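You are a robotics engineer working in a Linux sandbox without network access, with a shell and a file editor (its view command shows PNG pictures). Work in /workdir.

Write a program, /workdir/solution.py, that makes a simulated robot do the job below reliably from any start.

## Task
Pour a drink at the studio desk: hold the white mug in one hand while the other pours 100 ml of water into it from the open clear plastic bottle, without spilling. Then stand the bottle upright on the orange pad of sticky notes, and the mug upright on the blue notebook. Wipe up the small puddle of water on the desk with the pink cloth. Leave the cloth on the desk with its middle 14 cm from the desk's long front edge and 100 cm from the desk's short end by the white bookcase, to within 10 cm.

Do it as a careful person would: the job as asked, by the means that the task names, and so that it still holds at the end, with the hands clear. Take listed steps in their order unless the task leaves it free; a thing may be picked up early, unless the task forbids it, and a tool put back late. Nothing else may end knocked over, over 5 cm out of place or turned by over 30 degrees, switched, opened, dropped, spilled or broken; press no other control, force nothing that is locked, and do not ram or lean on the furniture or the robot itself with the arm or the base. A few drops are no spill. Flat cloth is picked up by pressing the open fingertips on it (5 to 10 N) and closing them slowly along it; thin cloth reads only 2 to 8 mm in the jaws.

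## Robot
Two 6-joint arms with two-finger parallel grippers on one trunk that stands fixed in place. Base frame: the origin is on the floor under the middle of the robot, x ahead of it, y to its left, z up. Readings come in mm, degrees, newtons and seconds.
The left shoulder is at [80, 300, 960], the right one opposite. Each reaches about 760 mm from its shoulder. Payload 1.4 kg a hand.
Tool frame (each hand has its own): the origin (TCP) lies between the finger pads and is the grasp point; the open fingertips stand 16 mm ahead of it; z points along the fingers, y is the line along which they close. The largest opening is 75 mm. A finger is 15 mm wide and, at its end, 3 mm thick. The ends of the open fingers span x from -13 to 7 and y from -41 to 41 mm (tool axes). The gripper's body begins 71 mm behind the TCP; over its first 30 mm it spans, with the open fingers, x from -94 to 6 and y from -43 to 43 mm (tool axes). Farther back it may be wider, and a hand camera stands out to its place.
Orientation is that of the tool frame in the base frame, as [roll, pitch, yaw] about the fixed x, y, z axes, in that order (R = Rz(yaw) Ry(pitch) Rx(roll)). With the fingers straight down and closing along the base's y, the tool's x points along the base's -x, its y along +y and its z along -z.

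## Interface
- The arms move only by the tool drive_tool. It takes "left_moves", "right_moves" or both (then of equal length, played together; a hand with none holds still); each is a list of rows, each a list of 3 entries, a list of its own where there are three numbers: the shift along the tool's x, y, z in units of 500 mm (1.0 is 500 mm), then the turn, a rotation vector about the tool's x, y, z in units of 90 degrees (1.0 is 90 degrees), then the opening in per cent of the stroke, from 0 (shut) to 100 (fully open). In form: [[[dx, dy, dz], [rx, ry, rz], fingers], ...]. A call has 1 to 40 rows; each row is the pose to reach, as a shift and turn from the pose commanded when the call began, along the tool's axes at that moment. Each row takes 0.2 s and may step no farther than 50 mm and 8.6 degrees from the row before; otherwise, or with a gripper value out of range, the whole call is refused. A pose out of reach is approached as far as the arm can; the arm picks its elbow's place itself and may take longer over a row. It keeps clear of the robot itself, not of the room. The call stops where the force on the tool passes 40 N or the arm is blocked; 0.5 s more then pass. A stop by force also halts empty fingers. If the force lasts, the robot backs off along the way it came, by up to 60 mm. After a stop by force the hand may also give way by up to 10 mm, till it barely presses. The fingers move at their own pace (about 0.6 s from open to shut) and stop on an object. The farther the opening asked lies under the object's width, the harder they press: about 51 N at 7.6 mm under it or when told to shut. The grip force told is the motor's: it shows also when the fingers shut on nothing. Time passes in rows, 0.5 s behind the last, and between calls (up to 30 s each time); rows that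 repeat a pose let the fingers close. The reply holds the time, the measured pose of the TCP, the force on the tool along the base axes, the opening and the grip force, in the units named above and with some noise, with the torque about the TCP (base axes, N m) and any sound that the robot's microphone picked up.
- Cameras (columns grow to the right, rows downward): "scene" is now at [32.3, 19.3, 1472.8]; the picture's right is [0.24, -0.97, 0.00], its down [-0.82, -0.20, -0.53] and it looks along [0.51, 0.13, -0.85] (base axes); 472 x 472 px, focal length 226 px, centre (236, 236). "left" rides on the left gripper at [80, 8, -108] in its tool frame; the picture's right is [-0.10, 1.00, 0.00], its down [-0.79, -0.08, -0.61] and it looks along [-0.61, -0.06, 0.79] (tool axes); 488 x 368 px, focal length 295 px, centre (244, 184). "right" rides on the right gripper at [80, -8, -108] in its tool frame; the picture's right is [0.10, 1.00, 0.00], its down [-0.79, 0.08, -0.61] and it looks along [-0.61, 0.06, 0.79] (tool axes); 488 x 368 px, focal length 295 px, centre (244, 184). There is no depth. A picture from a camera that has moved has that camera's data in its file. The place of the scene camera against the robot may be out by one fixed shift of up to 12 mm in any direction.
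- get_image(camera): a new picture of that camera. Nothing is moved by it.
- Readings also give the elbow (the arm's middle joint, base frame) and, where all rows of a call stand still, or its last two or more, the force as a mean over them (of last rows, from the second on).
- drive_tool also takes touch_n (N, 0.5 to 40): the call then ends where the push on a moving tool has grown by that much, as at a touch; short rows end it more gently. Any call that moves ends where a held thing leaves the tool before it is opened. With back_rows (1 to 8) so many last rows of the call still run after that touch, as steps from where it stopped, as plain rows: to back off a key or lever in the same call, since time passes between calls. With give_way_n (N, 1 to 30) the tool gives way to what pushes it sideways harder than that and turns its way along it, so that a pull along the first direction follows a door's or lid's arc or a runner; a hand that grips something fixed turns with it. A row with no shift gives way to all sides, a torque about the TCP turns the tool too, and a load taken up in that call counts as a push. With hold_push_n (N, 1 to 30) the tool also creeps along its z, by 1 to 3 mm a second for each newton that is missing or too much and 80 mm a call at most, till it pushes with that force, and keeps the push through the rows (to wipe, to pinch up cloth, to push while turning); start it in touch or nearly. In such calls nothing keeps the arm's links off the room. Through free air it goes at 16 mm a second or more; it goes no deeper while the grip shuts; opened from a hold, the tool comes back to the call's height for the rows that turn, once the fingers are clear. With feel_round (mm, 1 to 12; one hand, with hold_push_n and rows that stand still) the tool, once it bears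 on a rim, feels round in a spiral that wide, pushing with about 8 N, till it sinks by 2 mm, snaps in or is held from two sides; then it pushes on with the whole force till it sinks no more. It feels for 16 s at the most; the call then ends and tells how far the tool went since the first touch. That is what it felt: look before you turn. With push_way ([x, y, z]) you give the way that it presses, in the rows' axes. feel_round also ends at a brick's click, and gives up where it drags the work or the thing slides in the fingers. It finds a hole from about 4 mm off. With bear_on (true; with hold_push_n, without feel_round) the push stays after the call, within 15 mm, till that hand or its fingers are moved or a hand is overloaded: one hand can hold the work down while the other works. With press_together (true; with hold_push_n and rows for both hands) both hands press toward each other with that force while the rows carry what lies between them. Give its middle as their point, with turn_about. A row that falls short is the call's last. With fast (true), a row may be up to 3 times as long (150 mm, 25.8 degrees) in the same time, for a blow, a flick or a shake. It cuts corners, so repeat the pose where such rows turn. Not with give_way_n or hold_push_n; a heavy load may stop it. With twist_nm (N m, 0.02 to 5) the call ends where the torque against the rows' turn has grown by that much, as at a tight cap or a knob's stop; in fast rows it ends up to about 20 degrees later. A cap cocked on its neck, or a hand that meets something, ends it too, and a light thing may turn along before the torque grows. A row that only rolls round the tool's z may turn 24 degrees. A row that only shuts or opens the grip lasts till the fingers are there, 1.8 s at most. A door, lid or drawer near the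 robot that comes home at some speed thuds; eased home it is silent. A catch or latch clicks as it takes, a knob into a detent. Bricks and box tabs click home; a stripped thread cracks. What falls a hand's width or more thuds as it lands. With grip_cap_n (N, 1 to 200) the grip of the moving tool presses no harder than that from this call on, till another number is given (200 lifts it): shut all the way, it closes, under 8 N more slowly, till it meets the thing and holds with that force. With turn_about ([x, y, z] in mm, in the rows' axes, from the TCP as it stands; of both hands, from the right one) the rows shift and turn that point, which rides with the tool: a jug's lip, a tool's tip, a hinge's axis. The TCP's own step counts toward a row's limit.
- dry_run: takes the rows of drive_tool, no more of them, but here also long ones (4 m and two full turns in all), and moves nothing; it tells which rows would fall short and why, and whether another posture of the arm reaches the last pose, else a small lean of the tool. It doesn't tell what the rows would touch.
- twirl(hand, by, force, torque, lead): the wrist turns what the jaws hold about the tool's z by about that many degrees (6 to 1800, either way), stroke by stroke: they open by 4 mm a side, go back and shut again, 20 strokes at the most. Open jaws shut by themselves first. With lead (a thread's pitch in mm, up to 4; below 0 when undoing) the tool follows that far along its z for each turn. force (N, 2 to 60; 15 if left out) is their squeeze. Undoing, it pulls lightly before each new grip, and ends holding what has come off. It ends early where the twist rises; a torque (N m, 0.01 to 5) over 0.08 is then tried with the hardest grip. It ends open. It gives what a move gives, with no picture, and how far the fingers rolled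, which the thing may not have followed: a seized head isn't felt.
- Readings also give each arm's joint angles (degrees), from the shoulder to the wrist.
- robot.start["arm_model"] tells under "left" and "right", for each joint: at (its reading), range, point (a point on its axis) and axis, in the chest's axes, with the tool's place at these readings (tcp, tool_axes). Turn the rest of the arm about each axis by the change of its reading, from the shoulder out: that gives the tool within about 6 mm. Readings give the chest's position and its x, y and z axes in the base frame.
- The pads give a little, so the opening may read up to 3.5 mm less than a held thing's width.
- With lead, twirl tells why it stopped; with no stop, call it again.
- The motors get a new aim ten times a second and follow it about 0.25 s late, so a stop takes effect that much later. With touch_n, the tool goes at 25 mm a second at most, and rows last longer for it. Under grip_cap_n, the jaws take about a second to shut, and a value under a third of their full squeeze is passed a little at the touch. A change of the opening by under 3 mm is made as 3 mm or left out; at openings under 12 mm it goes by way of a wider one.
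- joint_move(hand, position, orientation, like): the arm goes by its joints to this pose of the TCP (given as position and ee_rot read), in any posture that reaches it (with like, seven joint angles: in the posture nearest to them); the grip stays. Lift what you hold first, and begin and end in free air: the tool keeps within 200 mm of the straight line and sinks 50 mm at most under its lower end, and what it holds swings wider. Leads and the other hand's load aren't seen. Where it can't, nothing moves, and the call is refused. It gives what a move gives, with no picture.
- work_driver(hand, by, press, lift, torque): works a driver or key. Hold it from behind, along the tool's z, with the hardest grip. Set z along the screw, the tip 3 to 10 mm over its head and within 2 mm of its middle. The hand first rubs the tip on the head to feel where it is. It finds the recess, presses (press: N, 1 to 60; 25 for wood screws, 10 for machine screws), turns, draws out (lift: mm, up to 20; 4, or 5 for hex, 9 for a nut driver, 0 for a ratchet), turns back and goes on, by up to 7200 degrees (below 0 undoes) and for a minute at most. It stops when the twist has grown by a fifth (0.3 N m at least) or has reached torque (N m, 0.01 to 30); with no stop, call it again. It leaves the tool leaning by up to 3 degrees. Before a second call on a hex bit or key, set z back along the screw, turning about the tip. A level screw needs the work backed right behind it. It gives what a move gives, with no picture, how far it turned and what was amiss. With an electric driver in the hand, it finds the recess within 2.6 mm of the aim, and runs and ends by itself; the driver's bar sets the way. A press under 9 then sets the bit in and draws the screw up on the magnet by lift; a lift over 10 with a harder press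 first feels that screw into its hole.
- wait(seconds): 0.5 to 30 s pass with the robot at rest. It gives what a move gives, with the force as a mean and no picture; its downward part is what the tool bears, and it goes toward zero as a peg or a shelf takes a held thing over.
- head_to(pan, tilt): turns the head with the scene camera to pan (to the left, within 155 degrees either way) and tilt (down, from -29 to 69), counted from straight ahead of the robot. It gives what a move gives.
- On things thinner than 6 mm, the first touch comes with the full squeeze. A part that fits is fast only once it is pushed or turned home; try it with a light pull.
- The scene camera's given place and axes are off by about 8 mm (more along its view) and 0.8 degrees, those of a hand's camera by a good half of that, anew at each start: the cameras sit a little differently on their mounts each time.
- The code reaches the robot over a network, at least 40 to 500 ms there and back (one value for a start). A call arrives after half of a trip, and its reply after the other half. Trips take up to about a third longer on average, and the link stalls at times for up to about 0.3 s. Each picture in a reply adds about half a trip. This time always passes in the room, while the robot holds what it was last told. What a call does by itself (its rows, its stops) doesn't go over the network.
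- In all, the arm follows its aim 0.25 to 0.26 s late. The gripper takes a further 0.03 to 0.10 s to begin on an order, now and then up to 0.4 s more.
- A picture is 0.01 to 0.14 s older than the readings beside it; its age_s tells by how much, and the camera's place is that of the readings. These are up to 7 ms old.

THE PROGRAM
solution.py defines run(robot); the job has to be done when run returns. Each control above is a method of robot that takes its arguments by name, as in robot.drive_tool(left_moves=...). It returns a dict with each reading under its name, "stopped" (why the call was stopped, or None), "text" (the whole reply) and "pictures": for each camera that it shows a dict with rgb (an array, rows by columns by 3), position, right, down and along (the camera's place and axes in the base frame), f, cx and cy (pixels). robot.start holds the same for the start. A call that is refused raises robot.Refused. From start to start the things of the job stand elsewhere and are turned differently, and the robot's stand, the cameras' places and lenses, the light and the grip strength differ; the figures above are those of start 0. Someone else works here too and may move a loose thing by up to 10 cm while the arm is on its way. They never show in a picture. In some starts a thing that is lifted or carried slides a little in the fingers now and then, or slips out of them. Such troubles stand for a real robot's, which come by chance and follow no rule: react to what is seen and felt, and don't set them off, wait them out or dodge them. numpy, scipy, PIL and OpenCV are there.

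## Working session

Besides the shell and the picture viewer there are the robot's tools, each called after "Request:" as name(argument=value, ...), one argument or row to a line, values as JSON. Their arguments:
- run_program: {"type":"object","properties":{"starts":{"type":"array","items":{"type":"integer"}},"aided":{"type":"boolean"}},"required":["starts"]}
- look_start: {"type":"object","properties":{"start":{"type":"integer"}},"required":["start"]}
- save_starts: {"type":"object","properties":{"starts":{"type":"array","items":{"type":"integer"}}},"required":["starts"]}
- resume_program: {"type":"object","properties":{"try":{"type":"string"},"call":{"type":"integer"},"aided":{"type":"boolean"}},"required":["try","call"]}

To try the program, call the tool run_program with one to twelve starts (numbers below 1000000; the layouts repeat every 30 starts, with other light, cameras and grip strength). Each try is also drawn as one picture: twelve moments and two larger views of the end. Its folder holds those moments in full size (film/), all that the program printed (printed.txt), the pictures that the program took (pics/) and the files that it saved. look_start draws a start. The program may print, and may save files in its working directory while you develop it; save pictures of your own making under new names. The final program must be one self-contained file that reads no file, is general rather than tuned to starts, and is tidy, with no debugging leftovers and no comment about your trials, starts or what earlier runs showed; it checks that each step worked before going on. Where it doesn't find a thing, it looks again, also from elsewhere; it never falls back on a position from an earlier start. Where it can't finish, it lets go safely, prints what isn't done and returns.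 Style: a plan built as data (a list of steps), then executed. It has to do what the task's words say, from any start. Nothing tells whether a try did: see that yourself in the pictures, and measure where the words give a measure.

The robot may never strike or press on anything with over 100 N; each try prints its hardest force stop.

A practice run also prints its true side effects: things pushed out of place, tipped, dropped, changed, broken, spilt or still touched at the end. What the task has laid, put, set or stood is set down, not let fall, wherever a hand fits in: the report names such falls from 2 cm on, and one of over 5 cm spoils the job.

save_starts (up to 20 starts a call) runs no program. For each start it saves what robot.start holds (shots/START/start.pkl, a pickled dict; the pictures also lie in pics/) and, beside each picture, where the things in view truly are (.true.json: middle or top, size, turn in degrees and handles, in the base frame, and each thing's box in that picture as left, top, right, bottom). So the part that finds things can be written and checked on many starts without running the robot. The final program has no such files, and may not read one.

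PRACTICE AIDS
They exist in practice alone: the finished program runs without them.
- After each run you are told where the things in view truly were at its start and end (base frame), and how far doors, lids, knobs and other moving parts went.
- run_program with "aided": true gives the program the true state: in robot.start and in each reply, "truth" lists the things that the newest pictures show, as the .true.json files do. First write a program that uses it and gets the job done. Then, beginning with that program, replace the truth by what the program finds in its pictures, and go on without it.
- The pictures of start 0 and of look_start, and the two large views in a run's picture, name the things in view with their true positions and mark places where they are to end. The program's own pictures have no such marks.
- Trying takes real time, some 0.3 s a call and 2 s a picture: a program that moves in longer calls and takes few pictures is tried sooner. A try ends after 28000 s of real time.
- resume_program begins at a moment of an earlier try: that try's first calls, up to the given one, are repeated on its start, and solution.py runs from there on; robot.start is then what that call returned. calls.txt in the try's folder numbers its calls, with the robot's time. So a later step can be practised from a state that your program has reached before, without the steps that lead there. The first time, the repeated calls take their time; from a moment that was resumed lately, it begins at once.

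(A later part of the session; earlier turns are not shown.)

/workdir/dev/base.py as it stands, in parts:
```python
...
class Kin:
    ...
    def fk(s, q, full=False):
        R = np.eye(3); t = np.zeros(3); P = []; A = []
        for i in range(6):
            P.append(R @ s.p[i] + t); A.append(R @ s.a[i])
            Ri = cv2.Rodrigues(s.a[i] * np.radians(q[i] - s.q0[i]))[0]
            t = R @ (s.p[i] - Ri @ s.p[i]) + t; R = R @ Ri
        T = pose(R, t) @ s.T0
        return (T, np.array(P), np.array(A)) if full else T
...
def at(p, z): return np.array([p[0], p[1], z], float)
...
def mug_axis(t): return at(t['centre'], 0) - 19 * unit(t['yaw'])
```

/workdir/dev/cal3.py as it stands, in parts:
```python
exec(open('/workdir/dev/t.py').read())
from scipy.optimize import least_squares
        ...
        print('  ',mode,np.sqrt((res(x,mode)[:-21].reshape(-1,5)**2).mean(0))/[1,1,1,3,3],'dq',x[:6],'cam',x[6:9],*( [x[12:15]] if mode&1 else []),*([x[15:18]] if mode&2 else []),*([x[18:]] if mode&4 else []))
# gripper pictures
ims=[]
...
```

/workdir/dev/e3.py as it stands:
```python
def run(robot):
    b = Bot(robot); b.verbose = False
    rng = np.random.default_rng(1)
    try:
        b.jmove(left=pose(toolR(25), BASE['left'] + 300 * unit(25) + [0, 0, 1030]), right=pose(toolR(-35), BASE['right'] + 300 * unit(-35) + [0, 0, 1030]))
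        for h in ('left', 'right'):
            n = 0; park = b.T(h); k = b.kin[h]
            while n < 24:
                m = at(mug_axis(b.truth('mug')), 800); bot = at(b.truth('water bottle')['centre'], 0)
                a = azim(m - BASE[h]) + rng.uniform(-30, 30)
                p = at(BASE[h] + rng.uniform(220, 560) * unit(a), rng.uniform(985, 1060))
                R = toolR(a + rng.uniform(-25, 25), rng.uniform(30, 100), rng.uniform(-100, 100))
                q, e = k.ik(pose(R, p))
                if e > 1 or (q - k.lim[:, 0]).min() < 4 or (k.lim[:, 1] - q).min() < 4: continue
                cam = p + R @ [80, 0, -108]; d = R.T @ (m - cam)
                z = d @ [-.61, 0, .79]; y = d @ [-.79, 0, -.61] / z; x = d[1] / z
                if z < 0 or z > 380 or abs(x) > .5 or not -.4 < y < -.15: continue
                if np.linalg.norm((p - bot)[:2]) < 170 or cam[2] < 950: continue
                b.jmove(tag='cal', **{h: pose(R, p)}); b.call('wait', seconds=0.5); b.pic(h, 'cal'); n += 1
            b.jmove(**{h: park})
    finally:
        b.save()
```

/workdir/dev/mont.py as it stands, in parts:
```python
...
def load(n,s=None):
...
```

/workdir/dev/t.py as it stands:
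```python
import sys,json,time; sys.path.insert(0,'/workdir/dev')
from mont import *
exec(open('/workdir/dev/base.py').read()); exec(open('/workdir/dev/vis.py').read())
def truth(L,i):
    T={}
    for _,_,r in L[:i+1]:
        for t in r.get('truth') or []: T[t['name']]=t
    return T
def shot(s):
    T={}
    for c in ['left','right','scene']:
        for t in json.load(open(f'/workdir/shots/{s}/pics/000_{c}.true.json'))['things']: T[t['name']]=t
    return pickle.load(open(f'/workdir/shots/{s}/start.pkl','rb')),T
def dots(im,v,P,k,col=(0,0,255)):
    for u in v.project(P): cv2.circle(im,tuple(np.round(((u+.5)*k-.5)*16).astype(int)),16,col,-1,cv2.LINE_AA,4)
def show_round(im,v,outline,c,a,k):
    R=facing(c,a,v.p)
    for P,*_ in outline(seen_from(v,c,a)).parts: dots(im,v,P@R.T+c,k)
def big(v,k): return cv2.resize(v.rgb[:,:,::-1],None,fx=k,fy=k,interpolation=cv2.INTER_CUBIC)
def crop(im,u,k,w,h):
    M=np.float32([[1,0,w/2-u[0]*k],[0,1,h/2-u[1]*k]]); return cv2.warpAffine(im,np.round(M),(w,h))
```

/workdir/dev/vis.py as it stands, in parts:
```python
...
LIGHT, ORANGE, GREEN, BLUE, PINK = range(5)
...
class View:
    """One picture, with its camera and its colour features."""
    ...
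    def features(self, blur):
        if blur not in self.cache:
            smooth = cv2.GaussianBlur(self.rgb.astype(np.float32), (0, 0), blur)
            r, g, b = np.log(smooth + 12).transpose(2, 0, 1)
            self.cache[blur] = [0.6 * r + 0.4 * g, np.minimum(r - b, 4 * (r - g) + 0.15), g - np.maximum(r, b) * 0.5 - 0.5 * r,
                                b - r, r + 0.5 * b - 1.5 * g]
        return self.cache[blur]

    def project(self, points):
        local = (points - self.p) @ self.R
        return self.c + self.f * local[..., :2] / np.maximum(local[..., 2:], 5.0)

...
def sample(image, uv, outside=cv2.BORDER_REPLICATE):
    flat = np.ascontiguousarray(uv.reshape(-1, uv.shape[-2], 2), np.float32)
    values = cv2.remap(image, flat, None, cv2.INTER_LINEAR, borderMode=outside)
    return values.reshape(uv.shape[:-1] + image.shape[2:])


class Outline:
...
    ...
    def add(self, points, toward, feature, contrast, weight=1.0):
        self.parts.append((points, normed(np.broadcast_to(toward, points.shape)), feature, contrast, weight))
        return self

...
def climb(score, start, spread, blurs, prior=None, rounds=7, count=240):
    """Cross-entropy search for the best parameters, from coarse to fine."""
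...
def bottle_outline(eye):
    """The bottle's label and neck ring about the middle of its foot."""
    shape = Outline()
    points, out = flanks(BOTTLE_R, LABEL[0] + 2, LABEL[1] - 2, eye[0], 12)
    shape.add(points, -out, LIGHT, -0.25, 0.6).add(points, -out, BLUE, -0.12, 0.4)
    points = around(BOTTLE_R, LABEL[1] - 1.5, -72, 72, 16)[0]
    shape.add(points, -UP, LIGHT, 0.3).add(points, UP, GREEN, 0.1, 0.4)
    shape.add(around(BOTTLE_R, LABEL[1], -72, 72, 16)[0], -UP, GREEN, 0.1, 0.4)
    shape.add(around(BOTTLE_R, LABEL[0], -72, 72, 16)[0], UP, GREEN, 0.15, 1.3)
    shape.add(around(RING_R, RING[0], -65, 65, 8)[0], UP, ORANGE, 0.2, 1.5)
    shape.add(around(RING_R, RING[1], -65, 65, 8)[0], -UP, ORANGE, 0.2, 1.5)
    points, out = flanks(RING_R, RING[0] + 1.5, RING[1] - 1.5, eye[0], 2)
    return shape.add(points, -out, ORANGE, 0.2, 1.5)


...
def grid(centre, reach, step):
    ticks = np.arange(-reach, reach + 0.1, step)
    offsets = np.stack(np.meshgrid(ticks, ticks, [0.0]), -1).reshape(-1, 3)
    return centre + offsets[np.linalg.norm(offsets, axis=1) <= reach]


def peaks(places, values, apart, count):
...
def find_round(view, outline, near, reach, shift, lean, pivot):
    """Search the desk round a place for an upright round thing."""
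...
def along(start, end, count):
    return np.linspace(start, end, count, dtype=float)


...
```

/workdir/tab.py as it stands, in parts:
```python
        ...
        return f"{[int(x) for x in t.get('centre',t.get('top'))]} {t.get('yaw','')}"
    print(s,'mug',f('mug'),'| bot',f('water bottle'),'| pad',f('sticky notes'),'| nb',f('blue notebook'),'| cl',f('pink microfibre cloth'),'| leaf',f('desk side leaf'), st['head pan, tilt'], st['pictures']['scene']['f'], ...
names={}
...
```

View /workdir/v/m.png

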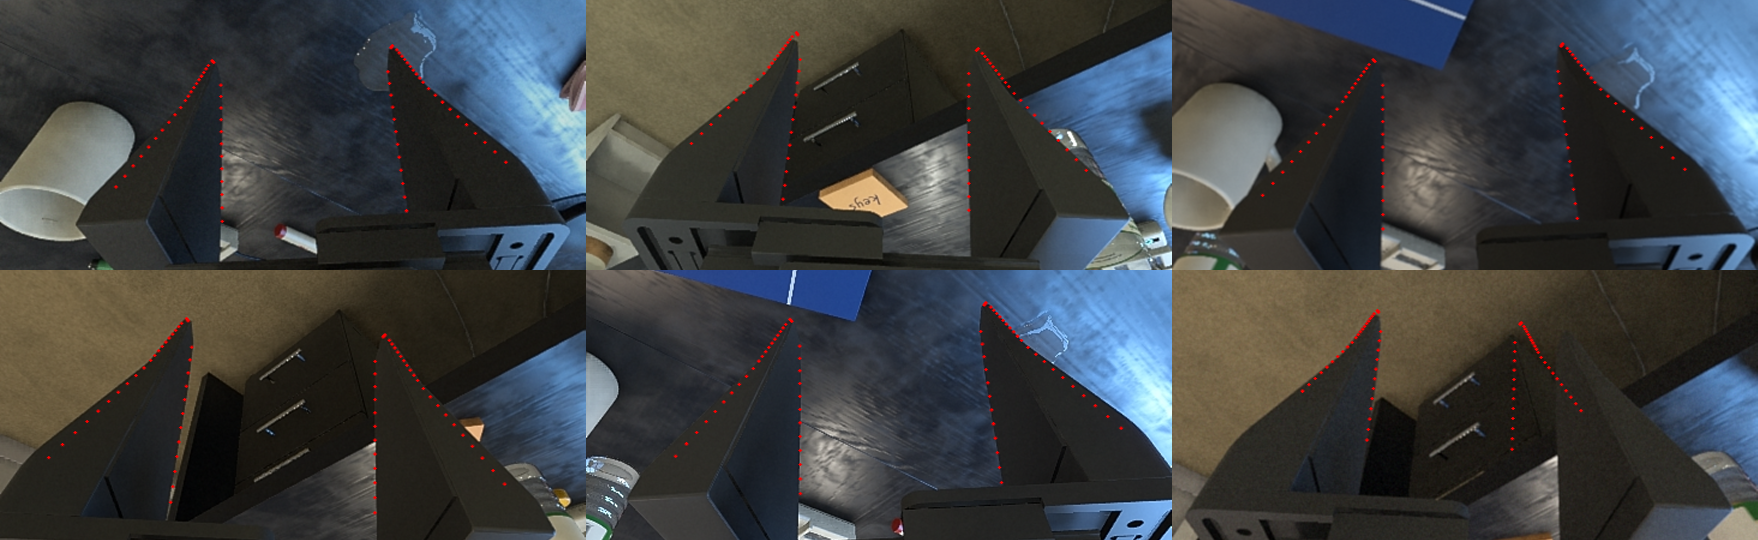

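```bash
cd /workdir; cat > dev/cal4.py <<'E'
exec(open('/workdir/dev/t.py').read())
from scipy.optimize import least_squares
O=pickle.load(open('/workdir/v/cal.pkl','rb'))
FS={(5,'left'):(-.6,4.3,8),(7,'left'):(-4,3.6,7.5),(20,'left'):(9,-3.8,-3.3),(5,'right'):(1.4,4.4,-6.3),(7,'right'):(4.9,.6,.4),(20,'right'):(6.9,-.5,-4.9)}
for (s,h),D in O.items():
    D=[d for d in D if d['sc']>0.7]; k=Kin(D[0]['start'],h)
    for d in D:
        Ti=np.linalg.inv(d['T']); d['ct']=Ti[:3,:3]@d['c']+Ti[:3,3]-FS[s,h]; d['at']=Ti[:3,:3]@d['a']; d['F0']=np.linalg.inv(k.fk(d['q']))@d['T']
    def res(x):
        o=[]
        for d in D:
            T=k.fk(d['q']+x[:6])@d['F0']; T[:3,3]+=x[6:9]
            o.append(np.r_[T[:3,:3]@d['ct']+T[:3,3]-d['m'],3*np.degrees((T[:3,:3]@d['at'])[:2])])
        return np.r_[np.ravel(o),x[:6]/3,x[6:9]/15]
    x=least_squares(res,np.zeros(9),loss='soft_l1',f_scale=2).x
    print(s,h,np.sqrt((res(x)[:-9].reshape(-1,5)**2).mean(0))/[1,1,1,3,3],'dq',x[:6],'shift',x[6:9],'home err',k.fk(k.q0+x[:6])[:3,3]+x[6:9]-k.T0[:3,3])
E
python3 dev/cal4.py
python3 - <<'E'
s=open('/workdir/dev/vis.py').read()
s=s.replace("b - r, r + 0.5 * b - 1.5 * g]","b - g, r + 0.5 * b - 1.5 * g]").replace(".add(points, -out, BLUE, -0.12, 0.4)",".add(points, -out, ORANGE, -0.12, 0.4)")
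s+='''

def slab_outline(size, feature, contrast):
    """The top of a flat box about its middle."""
    shape = Outline()
    half = np.array([size[0], size[1], 0]) / 2
    for out, side in (((1, 0, 0), (0, 1, 0)), ((0, 1, 0), (1, 0, 0))):
        for sign in (1, -1):
            middle, run = sign * half * out, 0.88 * half * side
            shape.add(along(middle - run, middle + run, 12), -sign * np.array(out), feature, contrast)
    return shape


def turned(yaws):
    return Rot.from_euler("z", np.reshape(yaws, (-1, 1)), degrees=True).as_matrix()


def slab_score(view, size, feature, contrast, R, p, blur):
    """How well a flat box fits: its near edges are seen at its foot, its far edges at its top."""
    shape = slab_outline(size, feature, contrast)
    total = 0
    for part, normal in zip(shape.parts, ((1, 0, 0), (-1, 0, 0), (0, 1, 0), (0, -1, 0))):
        side = Outline()
        side.parts = [part]
        faces_eye = ((R @ normal) * (view.p - p)).sum(1) > part[0][0] @ normal
        total = total + side.score(view, R, p - size[2] * faces_eye[:, None] * R[:, :, 2], blur)
    return total / 4


def find_slab(view, size, feature, contrast, near, reach, shift, lean):
    """Search the desk round a place for a flat box of one colour: the middle of its top, its axes, how well it fits."""
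    pixel = np.linalg.norm(near - view.p) / view.f
    blurs = (3.0, 1.5, 0.8) if pixel < 1.5 else (2.0, 1.2, 0.8) if pixel < 2.5 else (1.2, 0.8)
    places = grid(near, reach, max(1.5 * pixel * blurs[0], reach / 60))
    colour = sample(view.features(blurs[0])[feature], view.project(places[None]))[0]
    places = places[colour >= np.quantile(colour, max(0, 1 - 500 / len(places)))]
    yaws = np.arange(0, 90 if size[0] == size[1] else 180, 7.5)
    tries = np.column_stack([np.repeat(places, len(yaws), 0), np.tile(yaws, len(places))])
    values = slab_score(view, size, feature, contrast, turned(tries[:, 3]), tries[:, :3], blurs[0])
    spread = np.r_[np.broadcast_to(shift, 3), 4, lean, lean]

    def frames(x):
        return Rot.from_rotvec(x[:, 4:] @ np.eye(3)[:2], degrees=True).as_matrix() @ turned(x[:, 3])

    def score(x, blur):
        return slab_score(view, size, feature, contrast, frames(x), x[:, :3], blur)

    fits = [climb(score, np.r_[start, 0, 0], 0.6 * spread, blurs, spread) for start in peaks(tries, values, 25, 3)]
    best, value = max(fits, key=lambda fit: fit[1])
    return best[:3], frames(best[None])[0], value
'''
open('/workdir/dev/vis.py','w').write(s)
exec(open('/workdir/dev/t.py').read())
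E=[];t0=time.time()
for s in range(40):
    st,T=shot(s); v=View(st['pictures']['scene']); c0=np.array([550,0,0.])
    m,_,s1=find_round(v,mug_outline,at(c0,845),380,[5,5,1],.5,-40)
    b,_,s2=find_round(v,bottle_outline,at(c0,750),380,[5,5,1],.5,100)
    p,R,s3=find_slab(v,(76,76,10),ORANGE,.3,at(c0,760),400,[5,5,1],.3)
    n,R,s4=find_slab(v,(148,210,5),BLUE,.15,at([400,150],767),380,[5,5,1],.3)
    e=np.array([(m-mug_axis(T['mug']))[:2],(b-T['water bottle']['centre'])[:2],(p-T['sticky notes']['centre'])[:2],(n-T['blue notebook']['centre'])[:2]])
    med=np.median(e,0); E.append([*(e-med).ravel(),s1,s2,s3,s4,*med])
    if np.abs(e-med).max()>8: print(s,med,(e-med).ravel(),np.round([s1,s2,s3,s4],2).tolist())
E=np.array(E); print(time.time()-t0); print('med',np.median(E,0).round(2).tolist()); print('mad',(1.5*np.median(np.abs(E-np.median(E,0)),0)).round(2).tolist()); print('min',E.min(0).round(2).tolist())
E
```

```text
5 left [1.3 1.6 1.3 0.5 0.5] dq [ 1.6  1.5 -0.1 -3.9  2.3 -0.3] shift [-9.2  3.   4.8] home err [ 5.8  0.3 -5.9]
5 right [2.5 2.2 1.4 0.9 0.4] dq [ 0.2  0.7 -1.7  3.1  2.5  1.9] shift [ 3.8  8.6 -8.3] home err [-0.5  4.  -3.5]
7 left [1.3 2.2 1.9 0.7 0.5] dq [ 0.7  1.1 -0.3  2.5  2.3 -0.3] shift [10.4 -3.8  1.1] home err [ 0.7 -0.8 -1.3]
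7 right [1.5 1.8 1.1 0.3 0.4] dq [ 0.4  1.3 -0.1 -3.8 -1.2 -2.3] shift [-9.5 -4.1  8.1] home err [ 5.2  0.2 -1.8]
20 left [1.4 2.2 1.2 0.5 0.7] dq [-0.8  1.1 -0.8  7.4  1.7  1.8] shift [ 20.7 -12.3  -5.8] home err [-6.7 -4.3 -1.3]
20 right [1.9 2.2 1.4 0.7 0.5] dq [-0.3  0.7  0.5 -0.4  0.2  5.3] shift [-2.2  0.7  4.5] home err [-4.   2.2 -1.2]
1 [-19.3  -2.5] [  1.6   1.2 -12.5   1.1  -0.9  -1.1   0.9  -3.9] [0.83, 0.42, 0.66, 0.82]
3 [14.2  3.7] [  1.2  -1.1 155.5 152.5  -5.2 -13.5  -1.2   1.1] [0.81, 0.37, 0.61, 0.69]
5 [12.5 -5.4] [  0.1   1.   -4.1   1.6  -0.1 -10.2   5.6  -1. ] [0.91, 0.48, 0.67, 0.79]
7 [-7.8 -4.5] [-1.4 -1.5 -6.3  1.5  8.5  6.7  1.4 -6.4] [0.68, 0.45, 0.59, 0.74]
8 [1.5 3.6] [ 1.3  2.9 -9.2  2.5 -0.1 -5.1  0.1 -2.5] [0.82, 0.44, 0.6, 0.77]
10 [-11.3  -8. ] [ 1.8  2.6 -1.8  5.6 34.3 -6.4 -3.  -2.6] [0.94, 0.46, 0.47, 0.83]
12 [ 21.6 -10.4] [ 0.3  1.5 -0.3  4.4  6.8 -8.6 -4.  -1.5] [0.85, 0.6, 0.68, 0.74]
14 [-2.5 -5.8] [-1.4  1.2 -3.4 -1.2  8.3  3.8  1.4 -2.1] [0.85, 0.54, 0.59, 0.69]
15 [ -7.5 -13.8] [ 4.1  1.5 -8.5 -0.9 -4.1  0.9  6.7 -1.3] [0.83, 0.4, 0.66, 0.82]
16 [-13.9   6.3] [-0.8 -2.9 -0.2  2.9  2.5  3.3  0.2 -9.5] [0.92, 0.57, 0.73, 0.84]
17 [ -9.9 -12.2] [  0.6   2.3  -0.6  -2.3  -8.6 -11.8   2.6   5.1] [0.87, 0.48, 0.64, 0.74]
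19 [ 3.2 -0.9] [ 1.6 -2.6 -1.6  1.8 10.2  6.3 -3.5 -1.8] [0.86, 0.4, 0.59, 0.73]
23 [ 2.2 11.7] [-0.   1.5  0.  -1.5 12.3  4.2 -5.1 -2. ] [0.81, 0.54, 0.65, 0.8]
24 [-18.1  -7.4] [ -0.8   8.6 390.2 -15.1   0.2   0.9  -0.2  -0.9] [0.75, 0.37, 0.63, 0.79]
27 [-0.8 11. ] [ 2.1  1.8 -2.1  0.7 17.6 -5.4 -4.3 -0.7] [0.8, 0.43, 0.47, 0.67]
29 [-6.9 12.8] [  0.1  -0.7 -12.6   0.7  11.4   3.   -0.1  -2.6] [0.86, 0.46, 0.51, 0.77]
30 [ -0.9 -18.4] [ 2.9  1.4 -2.9  1.  21.3 -7.2 -5.  -1. ] [0.71, 0.45, 0.59, 0.79]
37 [-14.3   3.5] [-3.4 -2.5 -9.8  2.5  8.   9.5  3.4 -9. ] [0.71, 0.43, 0.65, 0.76]
38 [ 3.1 10.6] [ 3.2  2.4 -3.2  1.5 15.9 -9.6 -5.5 -1.5] [0.72, 0.35, 0.55, 0.7]
92.19694519042969
med [1.27, 1.12, -2.95, 1.49, 0.09, -1.18, 0.9, -2.29, 0.83, 0.46, 0.64, 0.78, -5.42, -0.84]
mad [1.91, 1.96, 2.76, 2.39, 6.64, 6.08, 3.66, 1.98, 0.09, 0.05, 0.05, 0.04, 12.74, 11.08]
min [-3.39, -2.85, -12.55, -15.11, -8.64, -13.48, -7.94, -9.47, 0.67, 0.34, 0.47, 0.67, -20.35, -21.62]
```

```bash
cd /workdir; ls; wc -l dev/*.py; cat dev/base.py
```

```text
dev
pics
runs
shots
solution.py
start0
tab.py
v
  115 dev/base.py
   11 dev/cal1.py
   20 dev/cal2.py
   26 dev/cal3.py
   16 dev/cal4.py
   26 dev/e1.py
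   30 dev/e2.py
   22 dev/e3.py
   40 dev/mont.py
   21 dev/t.py
  274 dev/vis.py
  601 total
import numpy as np, cv2, pickle, time
from scipy.spatial.transform import Rotation as Rot
np.set_printoptions(precision=1, suppress=True, linewidth=200)

def pose(R, p):
    T = np.eye(4); T[:3, :3] = R; T[:3, 3] = p
    return T
def rotv(v): return Rot.from_rotvec(np.asarray(v, float), degrees=True).as_matrix()
def Rx(a): return rotv([a, 0, 0])
def Ry(a): return rotv([0, a, 0])
def Rz(a): return rotv([0, 0, a])
DOWN = np.diag([-1., 1., -1.])
def toolR(yaw, pitch=90., roll=0.):
    "fingers point along heading yaw, pitch below the horizon"
    return Rz(yaw) @ Ry(pitch - 90.) @ DOWN @ Rz(roll)
def readT(r, h):
    return pose(Rot.from_euler('xyz', r[h + '_ee_rot'], degrees=True).as_matrix(), r[h + '_position'])
def logR(R): return Rot.from_matrix(R).as_rotvec(degrees=True)

class Kin:
    def __init__(s, start, h):
        m = start['arm_model'][h]; k = [0, 1, 3, 4, 5, 6]
        c = np.array(start['chest position'])
        s.q0 = np.array(m['at'])[k]; s.lim = np.array(m['range'])[k]
        s.p = np.array(m['point'])[k] + c; s.a = np.array(m['axis'])[k]
        s.a /= np.linalg.norm(s.a, axis=1)[:, None]
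        s.T0 = pose(Rot.from_matrix(np.array(m['tool_axes']).T).as_matrix(), np.array(m['tcp']) + c)
    def fk(s, q, full=False):
        R = np.eye(3); t = np.zeros(3); P = []; A = []
        for i in range(6):
            P.append(R @ s.p[i] + t); A.append(R @ s.a[i])
            Ri = cv2.Rodrigues(s.a[i] * np.radians(q[i] - s.q0[i]))[0]
            t = R @ (s.p[i] - Ri @ s.p[i]) + t; R = R @ Ri
        T = pose(R, t) @ s.T0
        return (T, np.array(P), np.array(A)) if full else T
    def ik(s, T, q=None, n=60):
        q = (s.q0 if q is None else np.array(q, float)).copy()
        for _ in range(n):
            F, P, A = s.fk(q, True)
            e = np.r_[T[:3, 3] - F[:3, 3], 200 * cv2.Rodrigues(T[:3, :3] @ F[:3, :3].T)[0].ravel()]
            if np.abs(e).max() < 0.05: break
            J = np.vstack([np.cross(A, F[:3, 3] - P).T, 200 * A.T])
            d = np.degrees(np.linalg.solve(J.T @ J + 30 * np.eye(6), J.T @ e))
            q = np.clip(q + d * min(1, 20 / np.abs(d).max()), s.lim[:, 0], s.lim[:, 1])
        return q, np.linalg.norm(e)

class Bot:
    def __init__(s, robot):
        s.rb = robot; s.r = robot.start; s.log = [('start', None, robot.start)]
        s.open = {h: (100. if s.r[h + '_width'] > 70 else 0.) for h in ('left', 'right')}
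        s.verbose = True
    def T(s, h): return readT(s.r, h)
    def call(s, name, tag='', **kw):
        r = getattr(s.rb, name)(**kw)
        s.log.append((name + ':' + tag, kw, r))
        if 'left_position' in r: s.r = r
        return r
    def show(s, h, tag=''):
        r = s.r
        print(len(s.log) - 1, tag, h, 't', r['clock'], r[h + '_position'], r[h + '_ee_rot'], 'F', r[h + '_ft_force'], 'M', r[h + '_wrist_torque'], 'w', r[h + '_width'], r[h + '_grip_force'], 'q', r[h + '_joint angles'], r['stopped'] or '')
    def rows(s, h, T, n, opening):
        A = s.T(h); D = np.linalg.inv(A) @ T; rv = logR(D[:3, :3])
        u = (1 - np.cos(np.pi * np.arange(1, n + 1) / n)) / 2
        return [[list(D[:3, 3] * k / 500), list(rv * k / 90), float(opening)] for k in u]
    def move(s, v=200., w=30., tag='', hold=0, **kw):
        tg = {h: kw.pop(h) for h in ('left', 'right') if h in kw}
        n = 1
        for h, T in tg.items():
            D = np.linalg.inv(s.T(h)) @ T
            n = max(n, np.linalg.norm(D[:3, 3]) * 1.58 / (0.2 * v), np.linalg.norm(logR(D[:3, :3])) * 1.58 / (0.2 * w))
        n = min(40 - hold, int(np.ceil(n)))
        for h, T in tg.items():
            R = s.rows(h, T, n, s.open[h]); kw[h + '_moves'] = R + [R[-1]] * hold
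        r = s.call('drive_tool', tag, **kw)
        if s.verbose:
            for h, T in tg.items():
                D = s.T(h); s.show(h, tag); print('    err', D[:3, 3] - T[:3, 3], logR(D[:3, :3] @ T[:3, :3].T))
        return r
    def grip(s, h, o, n=4, **kw):
        s.open[h] = o
        r = s.call('drive_tool', 'grip', **{h + '_moves': [[[0, 0, 0], [0, 0, 0], float(o)]] * n}, **kw)
        s.show(h, 'grip'); return r
    def pic(s, c, tag=''):
        r = s.call('get_image', tag, camera=c); return r['pictures'][c]
    def truth(s, name):
        for _, _, r in s.log[::-1]:
            for t in (r.get('truth') or []):
                if t['name'] == name: return t
    def save(s): pickle.dump(s.log, open('log.pkl', 'wb'))
    def jmove(s, tag='', w=35., **tg):
        "joint-space path through rows"
        if not hasattr(s, 'kin'): s.kin = {h: Kin(s.rb.start, h) for h in ('left', 'right')}
        Q = {}
        for h, T in tg.items():
            q0 = np.array(s.r[h + '_joint angles'])[[0, 1, 3, 4, 5, 6]]
            q1, e = s.kin[h].ik(T, q0)
            if e > 2: print('UNREACH', tag, h, e, q1)
            Q[h] = (q0, q1)
        n = 3
        while True:
            u = (1 - np.cos(np.pi * np.arange(0, n + 1) / n)) / 2; kw = {}; worst = 0
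            for h, (q0, q1) in Q.items():
                F = [s.kin[h].fk(q0 + (q1 - q0) * k) for k in u]; A = np.linalg.inv(F[0])
                for a, b in zip(F, F[1:]): worst = max(worst, np.linalg.norm(a[:3, 3] - b[:3, 3]) / 42, np.linalg.norm(logR(a[:3, :3].T @ b[:3, :3])) / 7.5)
                kw[h + '_moves'] = [[list((A @ f)[:3, 3] / 500), list(logR((A @ f)[:3, :3]) / 90), float(s.open[h])] for f in F[1:]]
            if worst <= 1: break
            n += 1
        r = s.call('drive_tool', tag, **kw)
        if r['stopped']: print('STOP', tag, r['stopped'])
        return r
def azim(d): return np.degrees(np.arctan2(d[1], d[0]))
def unit(a): return np.array([np.cos(np.radians(a)), np.sin(np.radians(a)), 0.])
def at(p, z): return np.array([p[0], p[1], z], float)
BASE = {'left': np.array([60., 300, 0]), 'right': np.array([60., -300, 0])}
def mug_axis(t): return at(t['centre'], 0) - 19 * unit(t['yaw'])
```

```bash
cd /workdir; cat dev/vis.py; cat dev/t.py; cat dev/mont.py
```

```text
DESK_Z = 750.0
LIGHT, ORANGE, GREEN, BLUE, PINK = range(5)


def normed(v):
    return v / np.maximum(np.linalg.norm(v, axis=-1, keepdims=True), 1e-9)


class View:
    """One picture, with its camera and its colour features."""

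    def __init__(self, picture):
        self.rgb = np.asarray(picture["rgb"])
        axes = np.array([picture["right"], picture["down"], picture["along"]], float).T
        self.R = Rot.from_matrix(axes).as_matrix()
        self.p = np.array(picture["position"], float)
        self.f = float(picture["f"])
        self.c = np.array([picture["cx"], picture["cy"]], float) - 0.5
        self.open = np.ones(self.rgb.shape[:2], np.float32)
        self.cache = {}

    def features(self, blur):
        if blur not in self.cache:
            smooth = cv2.GaussianBlur(self.rgb.astype(np.float32), (0, 0), blur)
            r, g, b = np.log(smooth + 12).transpose(2, 0, 1)
            self.cache[blur] = [0.6 * r + 0.4 * g, np.minimum(r - b, 4 * (r - g) + 0.15), g - np.maximum(r, b) * 0.5 - 0.5 * r,
                                b - g, r + 0.5 * b - 1.5 * g]
        return self.cache[blur]

    def project(self, points):
        local = (points - self.p) @ self.R
        return self.c + self.f * local[..., :2] / np.maximum(local[..., 2:], 5.0)

    def rays(self, uv):
        uv = (np.asarray(uv, float) - self.c) / self.f
        return np.concatenate([uv, np.ones_like(uv[..., :1])], -1) @ self.R.T

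    def on_level(self, uv, z):
        ray = self.rays(uv)
        return self.p + ray * (z - self.p[2]) / np.minimum(ray[..., 2:], -1e-3)


def sample(image, uv, outside=cv2.BORDER_REPLICATE):
    flat = np.ascontiguousarray(uv.reshape(-1, uv.shape[-2], 2), np.float32)
    values = cv2.remap(image, flat, None, cv2.INTER_LINEAR, borderMode=outside)
    return values.reshape(uv.shape[:-1] + image.shape[2:])


class Outline:
    """Edge points of a model; across each, one feature rises (with a contrast below 0: rises or falls)."""

    def __init__(self):
        self.parts = []

    def add(self, points, toward, feature, contrast, weight=1.0):
        self.parts.append((points, normed(np.broadcast_to(toward, points.shape)), feature, contrast, weight))
        return self

    def edges(self, view, R, p, blur):
        """For each pose and part: how well each point lies on its edge, and whether it is in view."""
        for points, toward, feature, contrast, weight in self.parts:
            world = points @ R.transpose(0, 2, 1) + p[:, None]
            uv = view.project(world)
            step = normed(view.project(world + toward @ R.transpose(0, 2, 1)) - uv) * (0.4 + blur)
            image = view.features(blur)[feature]
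            rise = (sample(image, uv + step) - sample(image, uv - step)) / abs(contrast)
            rise = rise if contrast > 0 else np.abs(rise)
            yield rise / np.sqrt(1 + np.abs(rise) ** 1.5), sample(view.open, uv, cv2.BORDER_CONSTANT), weight

    def score(self, view, R, p, blur):
        total = sum(weight * (rise * seen).sum(1) for rise, seen, weight in self.edges(view, R, p, blur))
        return total / sum(len(part[0]) * part[4] for part in self.parts)


def climb(score, start, spread, blurs, prior=None, rounds=7, count=240):
    """Cross-entropy search for the best parameters, from coarse to fine."""
    rng = np.random.default_rng(0)
    best = np.array(start, float)
    cov = np.diag(np.square(spread))
    for blur in blurs:
        for _ in range(rounds):
            tries = best + rng.standard_normal((count, len(best))) @ np.linalg.cholesky(cov + 1e-8 * np.eye(len(best))).T
            values = score(tries, blur)
            if prior is not None:
                values = values - 0.004 * (((tries - start) / prior) ** 2).sum(1)
            elite = tries[np.argsort(-values)[:count // 8]]
            cov = 0.25 * cov + 0.75 * (elite - best).T @ (elite - best) / len(elite)
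            best = elite.mean(0)
        cov = 2 * cov + np.diag(np.square(spread)) * 0.01
    return best, float(score(best[None], blurs[-1])[0])


def around(radius, z, first=-180, last=180, count=24):
    angle = np.radians(first + (last - first) * (np.arange(count) + 0.5) / count)
    out = np.stack([np.cos(angle), np.sin(angle), 0 * angle], 1)
    return out * radius + [0, 0, z], out


def flanks(radius, low, high, distance, count=10):
    angle = np.arccos(min(radius / distance, 0.9))
    out = np.repeat([[np.cos(angle), np.sin(angle), 0], [np.cos(angle), -np.sin(angle), 0]], count, 0)
    return out * radius + np.outer(np.tile(np.linspace(low, high, count), 2), UP), out


def facing(centres, axes, eye):
    """Frames of round things: z along the axis, x toward the eye."""
    z = normed(axes)
    y = normed(np.cross(z, eye - centres))
    return np.stack([np.cross(y, z), y, z], -1)


UP = np.array([0.0, 0.0, 1.0])
MUG_R, MUG_INNER, MUG_H = 39.0, 35.0, 95.0
BOTTLE_R, BOTTLE_H = 32.0, 213.0
LABEL = (65.2, 114.5)
RING_R, RING = 13.2, (198.5, 202.0)


def mug_outline(eye):
    """The mug about the middle of its rim, as seen from eye = (distance from the axis, height)."""
    shape = Outline()
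    points, out = flanks(MUG_R, -86, -8, eye[0], 12)
    shape.add(points, -out, LIGHT, 0.35)
    points, out = around(MUG_R - 1.0, 1.5 - MUG_H, -70, 70, 14)
    shape.add(points, 0.6 * UP - out, LIGHT, 0.35)
    points, out = around(MUG_R - 0.3, -1.0, 80, 280, 22)
    shape.add(points, -out, LIGHT, 0.35)
    points, out = around(MUG_R - 0.5, -1.0, -80, 80, 16)
    shape.add(points, -out, LIGHT, 0.12, 0.5)
    points, out = around(MUG_INNER + 0.5, -0.7, -110, 110, 22)
    return shape.add(points, out, LIGHT, 0.2)


def bottle_outline(eye):
    """The bottle's label and neck ring about the middle of its foot."""
    shape = Outline()
    points, out = flanks(BOTTLE_R, LABEL[0] + 2, LABEL[1] - 2, eye[0], 12)
    shape.add(points, -out, LIGHT, -0.25, 0.6).add(points, -out, ORANGE, -0.12, 0.4)
    points = around(BOTTLE_R, LABEL[1] - 1.5, -72, 72, 16)[0]
    shape.add(points, -UP, LIGHT, 0.3).add(points, UP, GREEN, 0.1, 0.4)
    shape.add(around(BOTTLE_R, LABEL[1], -72, 72, 16)[0], -UP, GREEN, 0.1, 0.4)
    shape.add(around(BOTTLE_R, LABEL[0], -72, 72, 16)[0], UP, GREEN, 0.15, 1.3)
    shape.add(around(RING_R, RING[0], -65, 65, 8)[0], UP, ORANGE, 0.2, 1.5)
    shape.add(around(RING_R, RING[1], -65, 65, 8)[0], -UP, ORANGE, 0.2, 1.5)
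    points, out = flanks(RING_R, RING[0] + 1.5, RING[1] - 1.5, eye[0], 2)
    return shape.add(points, -out, ORANGE, 0.2, 1.5)


def seen_from(view, centre, axis):
    offset = view.p - centre
    return np.linalg.norm(np.cross(offset, axis)), offset @ axis


def fit_round(view, outline, centre, axis, shift, lean, blurs, pivot=0.0):
    """Refine the place and the axis of a round thing; shift (mm) and lean (degrees) tell how unsure they are."""
    shape = outline(seen_from(view, centre, axis))
    frame = facing(centre, axis, view.p)

    def poses(x):
        axes = normed(axis + np.radians(x[:, 3:]) @ frame[:, :2].T)
        return centre + pivot * (axis - axes) + x[:, :3], axes

    def score(x, blur):
        centres, axes = poses(x)
        return shape.score(view, facing(centres, axes, view.p), centres, blur)

    spread = np.r_[np.broadcast_to(shift, 3), lean, lean]
    best, value = climb(score, np.zeros(5), 0.6 * spread, blurs, spread)
    centres, axes = poses(best[None])
    return centres[0], axes[0], value


def grid(centre, reach, step):
    ticks = np.arange(-reach, reach + 0.1, step)
    offsets = np.stack(np.meshgrid(ticks, ticks, [0.0]), -1).reshape(-1, 3)
    return centre + offsets[np.linalg.norm(offsets, axis=1) <= reach]


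def peaks(places, values, apart, count):
    found = []
    values = values.copy()
    for _ in range(count):
        found.append(places[np.argmax(values)])
        values[np.linalg.norm(places - found[-1], axis=1) < apart] = -np.inf
    return found


def find_round(view, outline, near, reach, shift, lean, pivot):
    """Search the desk round a place for an upright round thing."""
    pixel = np.linalg.norm(near - view.p) / view.f
    blurs = (3.0, 1.5, 0.7) if pixel < 1.2 else (2.0, 1.2, 0.7) if pixel < 2.2 else (1.0, 0.6)
    places = grid(near, reach, max(pixel * blurs[0], reach / 85))
    shape = outline(seen_from(view, near, UP))
    values = shape.score(view, facing(places, np.broadcast_to(UP, places.shape), view.p), places, blurs[0])
    fits = [fit_round(view, outline, place, UP, shift, lean, blurs, pivot) for place in peaks(places, values, 20, 3)]
    return max(fits, key=lambda fit: fit[2])


def along(start, end, count):
    return np.linspace(start, end, count, dtype=float)


def finger_outline():
    """The edges of the open fingers, in tool axes."""
    shape = Outline()
    for side in (np.array([1, 1, 1]), np.array([1, -1, 1])):
        back = np.vstack([along((2.6, 40.2, 13), (5.4, 42.9, -14), 10), along((5.5, 43.6, -18), (6, 53.5, -52), 10)])
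        shape.add(back * side, side * (0.3, 1, 0), LIGHT, 0.25)
        shape.add(along((-9, 37.5, 14), (-45, 37.5, -32), 12) * side, side * (0, -1, 0), LIGHT, -0.25, 0.7)
        shape.add(along((2, 38.5, 16), (3, 39, 16), 3) * side, (0, 0, 1), LIGHT, -0.25, 1.0)
    return shape


def fit_fingers(views, tools):
    """Where the fingers truly stand against the camera: a shift in tool axes, and how well it fits."""
    shape = finger_outline()

    def score(x, blur):
        return sum(shape.score(view, np.broadcast_to(T[:3, :3], (len(x), 3, 3)), T[:3, 3] + x @ T[:3, :3].T, blur)
                   for view, T in zip(views, tools)) / len(views)

    places = np.stack(np.meshgrid(*[np.arange(-15, 15.1, 2.5)] * 3), -1).reshape(-1, 3)
    starts = peaks(places, score(places, 2.0), 7, 3)
    return max((climb(score, start, [2, 1.5, 2], (1.5, 0.7)) for start in starts), key=lambda fit: fit[1])


def slab_outline(size, feature, contrast):
    """The top of a flat box about its middle."""
    shape = Outline()
    half = np.array([size[0], size[1], 0]) / 2
    for out, side in (((1, 0, 0), (0, 1, 0)), ((0, 1, 0), (1, 0, 0))):
        for sign in (1, -1):
            middle, run = sign * half * out, 0.88 * half * side
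            shape.add(along(middle - run, middle + run, 12), -sign * np.array(out), feature, contrast)
    return shape


def turned(yaws):
    return Rot.from_euler("z", np.reshape(yaws, (-1, 1)), degrees=True).as_matrix()


def slab_score(view, size, feature, contrast, R, p, blur):
    """How well a flat box fits: its near edges are seen at its foot, its far edges at its top."""
    shape = slab_outline(size, feature, contrast)
    total = 0
    for part, normal in zip(shape.parts, ((1, 0, 0), (-1, 0, 0), (0, 1, 0), (0, -1, 0))):
        side = Outline()
        side.parts = [part]
        faces_eye = ((R @ normal) * (view.p - p)).sum(1) > part[0][0] @ normal
        total = total + side.score(view, R, p - size[2] * faces_eye[:, None] * R[:, :, 2], blur)
    return total / 4


def find_slab(view, size, feature, contrast, near, reach, shift, lean):
    """Search the desk round a place for a flat box of one colour: the middle of its top, its axes, how well it fits."""
    pixel = np.linalg.norm(near - view.p) / view.f
    blurs = (3.0, 1.5, 0.8) if pixel < 1.5 else (2.0, 1.2, 0.8) if pixel < 2.5 else (1.2, 0.8)
    places = grid(near, reach, max(1.5 * pixel * blurs[0], reach / 60))
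    colour = sample(view.features(blurs[0])[feature], view.project(places[None]))[0]
    places = places[colour >= np.quantile(colour, max(0, 1 - 500 / len(places)))]
    yaws = np.arange(0, 90 if size[0] == size[1] else 180, 7.5)
    tries = np.column_stack([np.repeat(places, len(yaws), 0), np.tile(yaws, len(places))])
    values = slab_score(view, size, feature, contrast, turned(tries[:, 3]), tries[:, :3], blurs[0])
    spread = np.r_[np.broadcast_to(shift, 3), 4, lean, lean]

    def frames(x):
        return Rot.from_rotvec(x[:, 4:] @ np.eye(3)[:2], degrees=True).as_matrix() @ turned(x[:, 3])

    def score(x, blur):
        return slab_score(view, size, feature, contrast, frames(x), x[:, :3], blur)

    fits = [climb(score, np.r_[start, 0, 0], 0.6 * spread, blurs, spread) for start in peaks(tries, values, 25, 3)]
    best, value = max(fits, key=lambda fit: fit[1])
    return best[:3], frames(best[None])[0], value
import sys,json,time; sys.path.insert(0,'/workdir/dev')
from mont import *
exec(open('/workdir/dev/base.py').read()); exec(open('/workdir/dev/vis.py').read())
def truth(L,i):
    T={}
    for _,_,r in L[:i+1]:
        for t in r.get('truth') or []: T[t['name']]=t
    return T
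def shot(s):
    T={}
    for c in ['left','right','scene']:
        for t in json.load(open(f'/workdir/shots/{s}/pics/000_{c}.true.json'))['things']: T[t['name']]=t
    return pickle.load(open(f'/workdir/shots/{s}/start.pkl','rb')),T
def dots(im,v,P,k,col=(0,0,255)):
    for u in v.project(P): cv2.circle(im,tuple(np.round(((u+.5)*k-.5)*16).astype(int)),16,col,-1,cv2.LINE_AA,4)
def show_round(im,v,outline,c,a,k):
    R=facing(c,a,v.p)
    for P,*_ in outline(seen_from(v,c,a)).parts: dots(im,v,P@R.T+c,k)
def big(v,k): return cv2.resize(v.rgb[:,:,::-1],None,fx=k,fy=k,interpolation=cv2.INTER_CUBIC)
def crop(im,u,k,w,h):
    M=np.float32([[1,0,w/2-u[0]*k],[0,1,h/2-u[1]*k]]); return cv2.warpAffine(im,np.round(M),(w,h))
import sys,pickle,cv2,numpy as np,glob
def load(n,s=None):
    return pickle.load(open(glob.glob(f'/workdir/runs/{int(n):03d}_start{"*" if s is None else s}/log.pkl')[0],'rb'))
def mont(ims,cols,out,w=None):
    if w: ims=[cv2.resize(i,(w,int(i.shape[0]*w/i.shape[1])),interpolation=cv2.INTER_CUBIC if w>i.shape[1] else cv2.INTER_AREA) for i in ims]
    H=max(i.shape[0] for i in ims); W=max(i.shape[1] for i in ims)
    rows=(len(ims)+cols-1)//cols; M=np.zeros((rows*H,min(cols,len(ims))*W,3),np.uint8)
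    for k,i in enumerate(ims):
        if i.ndim==2: i=np.dstack([i]*3)
        M[k//cols*H:k//cols*H+i.shape[0],k%cols*W:k%cols*W+i.shape[1]]=i
    cv2.imwrite(out,M)
def lab(im,t):
    im=np.ascontiguousarray(im); cv2.putText(im,str(t),(4,16),0,0.55,(0,255,255),1,cv2.LINE_AA); return im
if __name__=='__main__':
    L=load(*sys.argv[1].split('.')); cams=sys.argv[2].split(','); cols=int(sys.argv[3]); w=int(sys.argv[4])
    sel=eval(sys.argv[5]) if len(sys.argv)>5 else range(1,len(L))
    ims=[]
    for i in sel:
        if i>=len(L): break
        n,kw,r=L[i]
        for c,p in (r.get('pictures') or {}).items():
            if c in cams: ims.append(lab(p['rgb'][:,:,::-1].copy(),f'{i} {n.split(":")[-1]}'))
    print(len(ims)); mont(ims,cols,'/workdir/v/m.png',w or None)
def camT(p):
    T=np.eye(4); T[:3,:3]=np.array([p['right'],p['down'],p['along']]).T; T[:3,3]=p['position']; return T
def proj(p,P,T=None):
    T=camT(p) if T is None else T
    c=(np.atleast_2d(P)-T[:3,3])@T[:3,:3]
    return np.c_[p['cx']+p['f']*c[:,0]/c[:,2],p['cy']+p['f']*c[:,1]/c[:,2]],c[:,2]
def circ(c,r,z,n=48):
    a=np.linspace(0,2*np.pi,n); return np.c_[c[0]+r*np.cos(a),c[1]+r*np.sin(a),np.full(n,z)]
def rect(t,z):
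    a=np.radians(t['yaw']); u=np.array([np.cos(a),np.sin(a)]); v=np.array([-u[1],u[0]]); c=np.array(t['centre'][:2])
    return np.array([[*(c+u*t['size'][0]/2*i+v*t['size'][1]/2*j),z] for i,j in [(1,1),(1,-1),(-1,-1),(-1,1),(1,1)]])
def draw(im,p,P,k=1,col=(0,0,255),T=None):
    uv,d=proj(p,P,T)
    if (d>5).all(): cv2.polylines(im,[np.round(uv*k*16-8).astype(np.int32)],False,col,1,cv2.LINE_AA,4)
def up(p,k): return cv2.resize(p['rgb'][:,:,::-1],None,fx=k,fy=k,interpolation=cv2.INTER_CUBIC)
def mugaxis(t):
    a=np.radians(t['yaw']); return np.array(t['centre'][:2])-19*np.array([np.cos(a),np.sin(a)])
```

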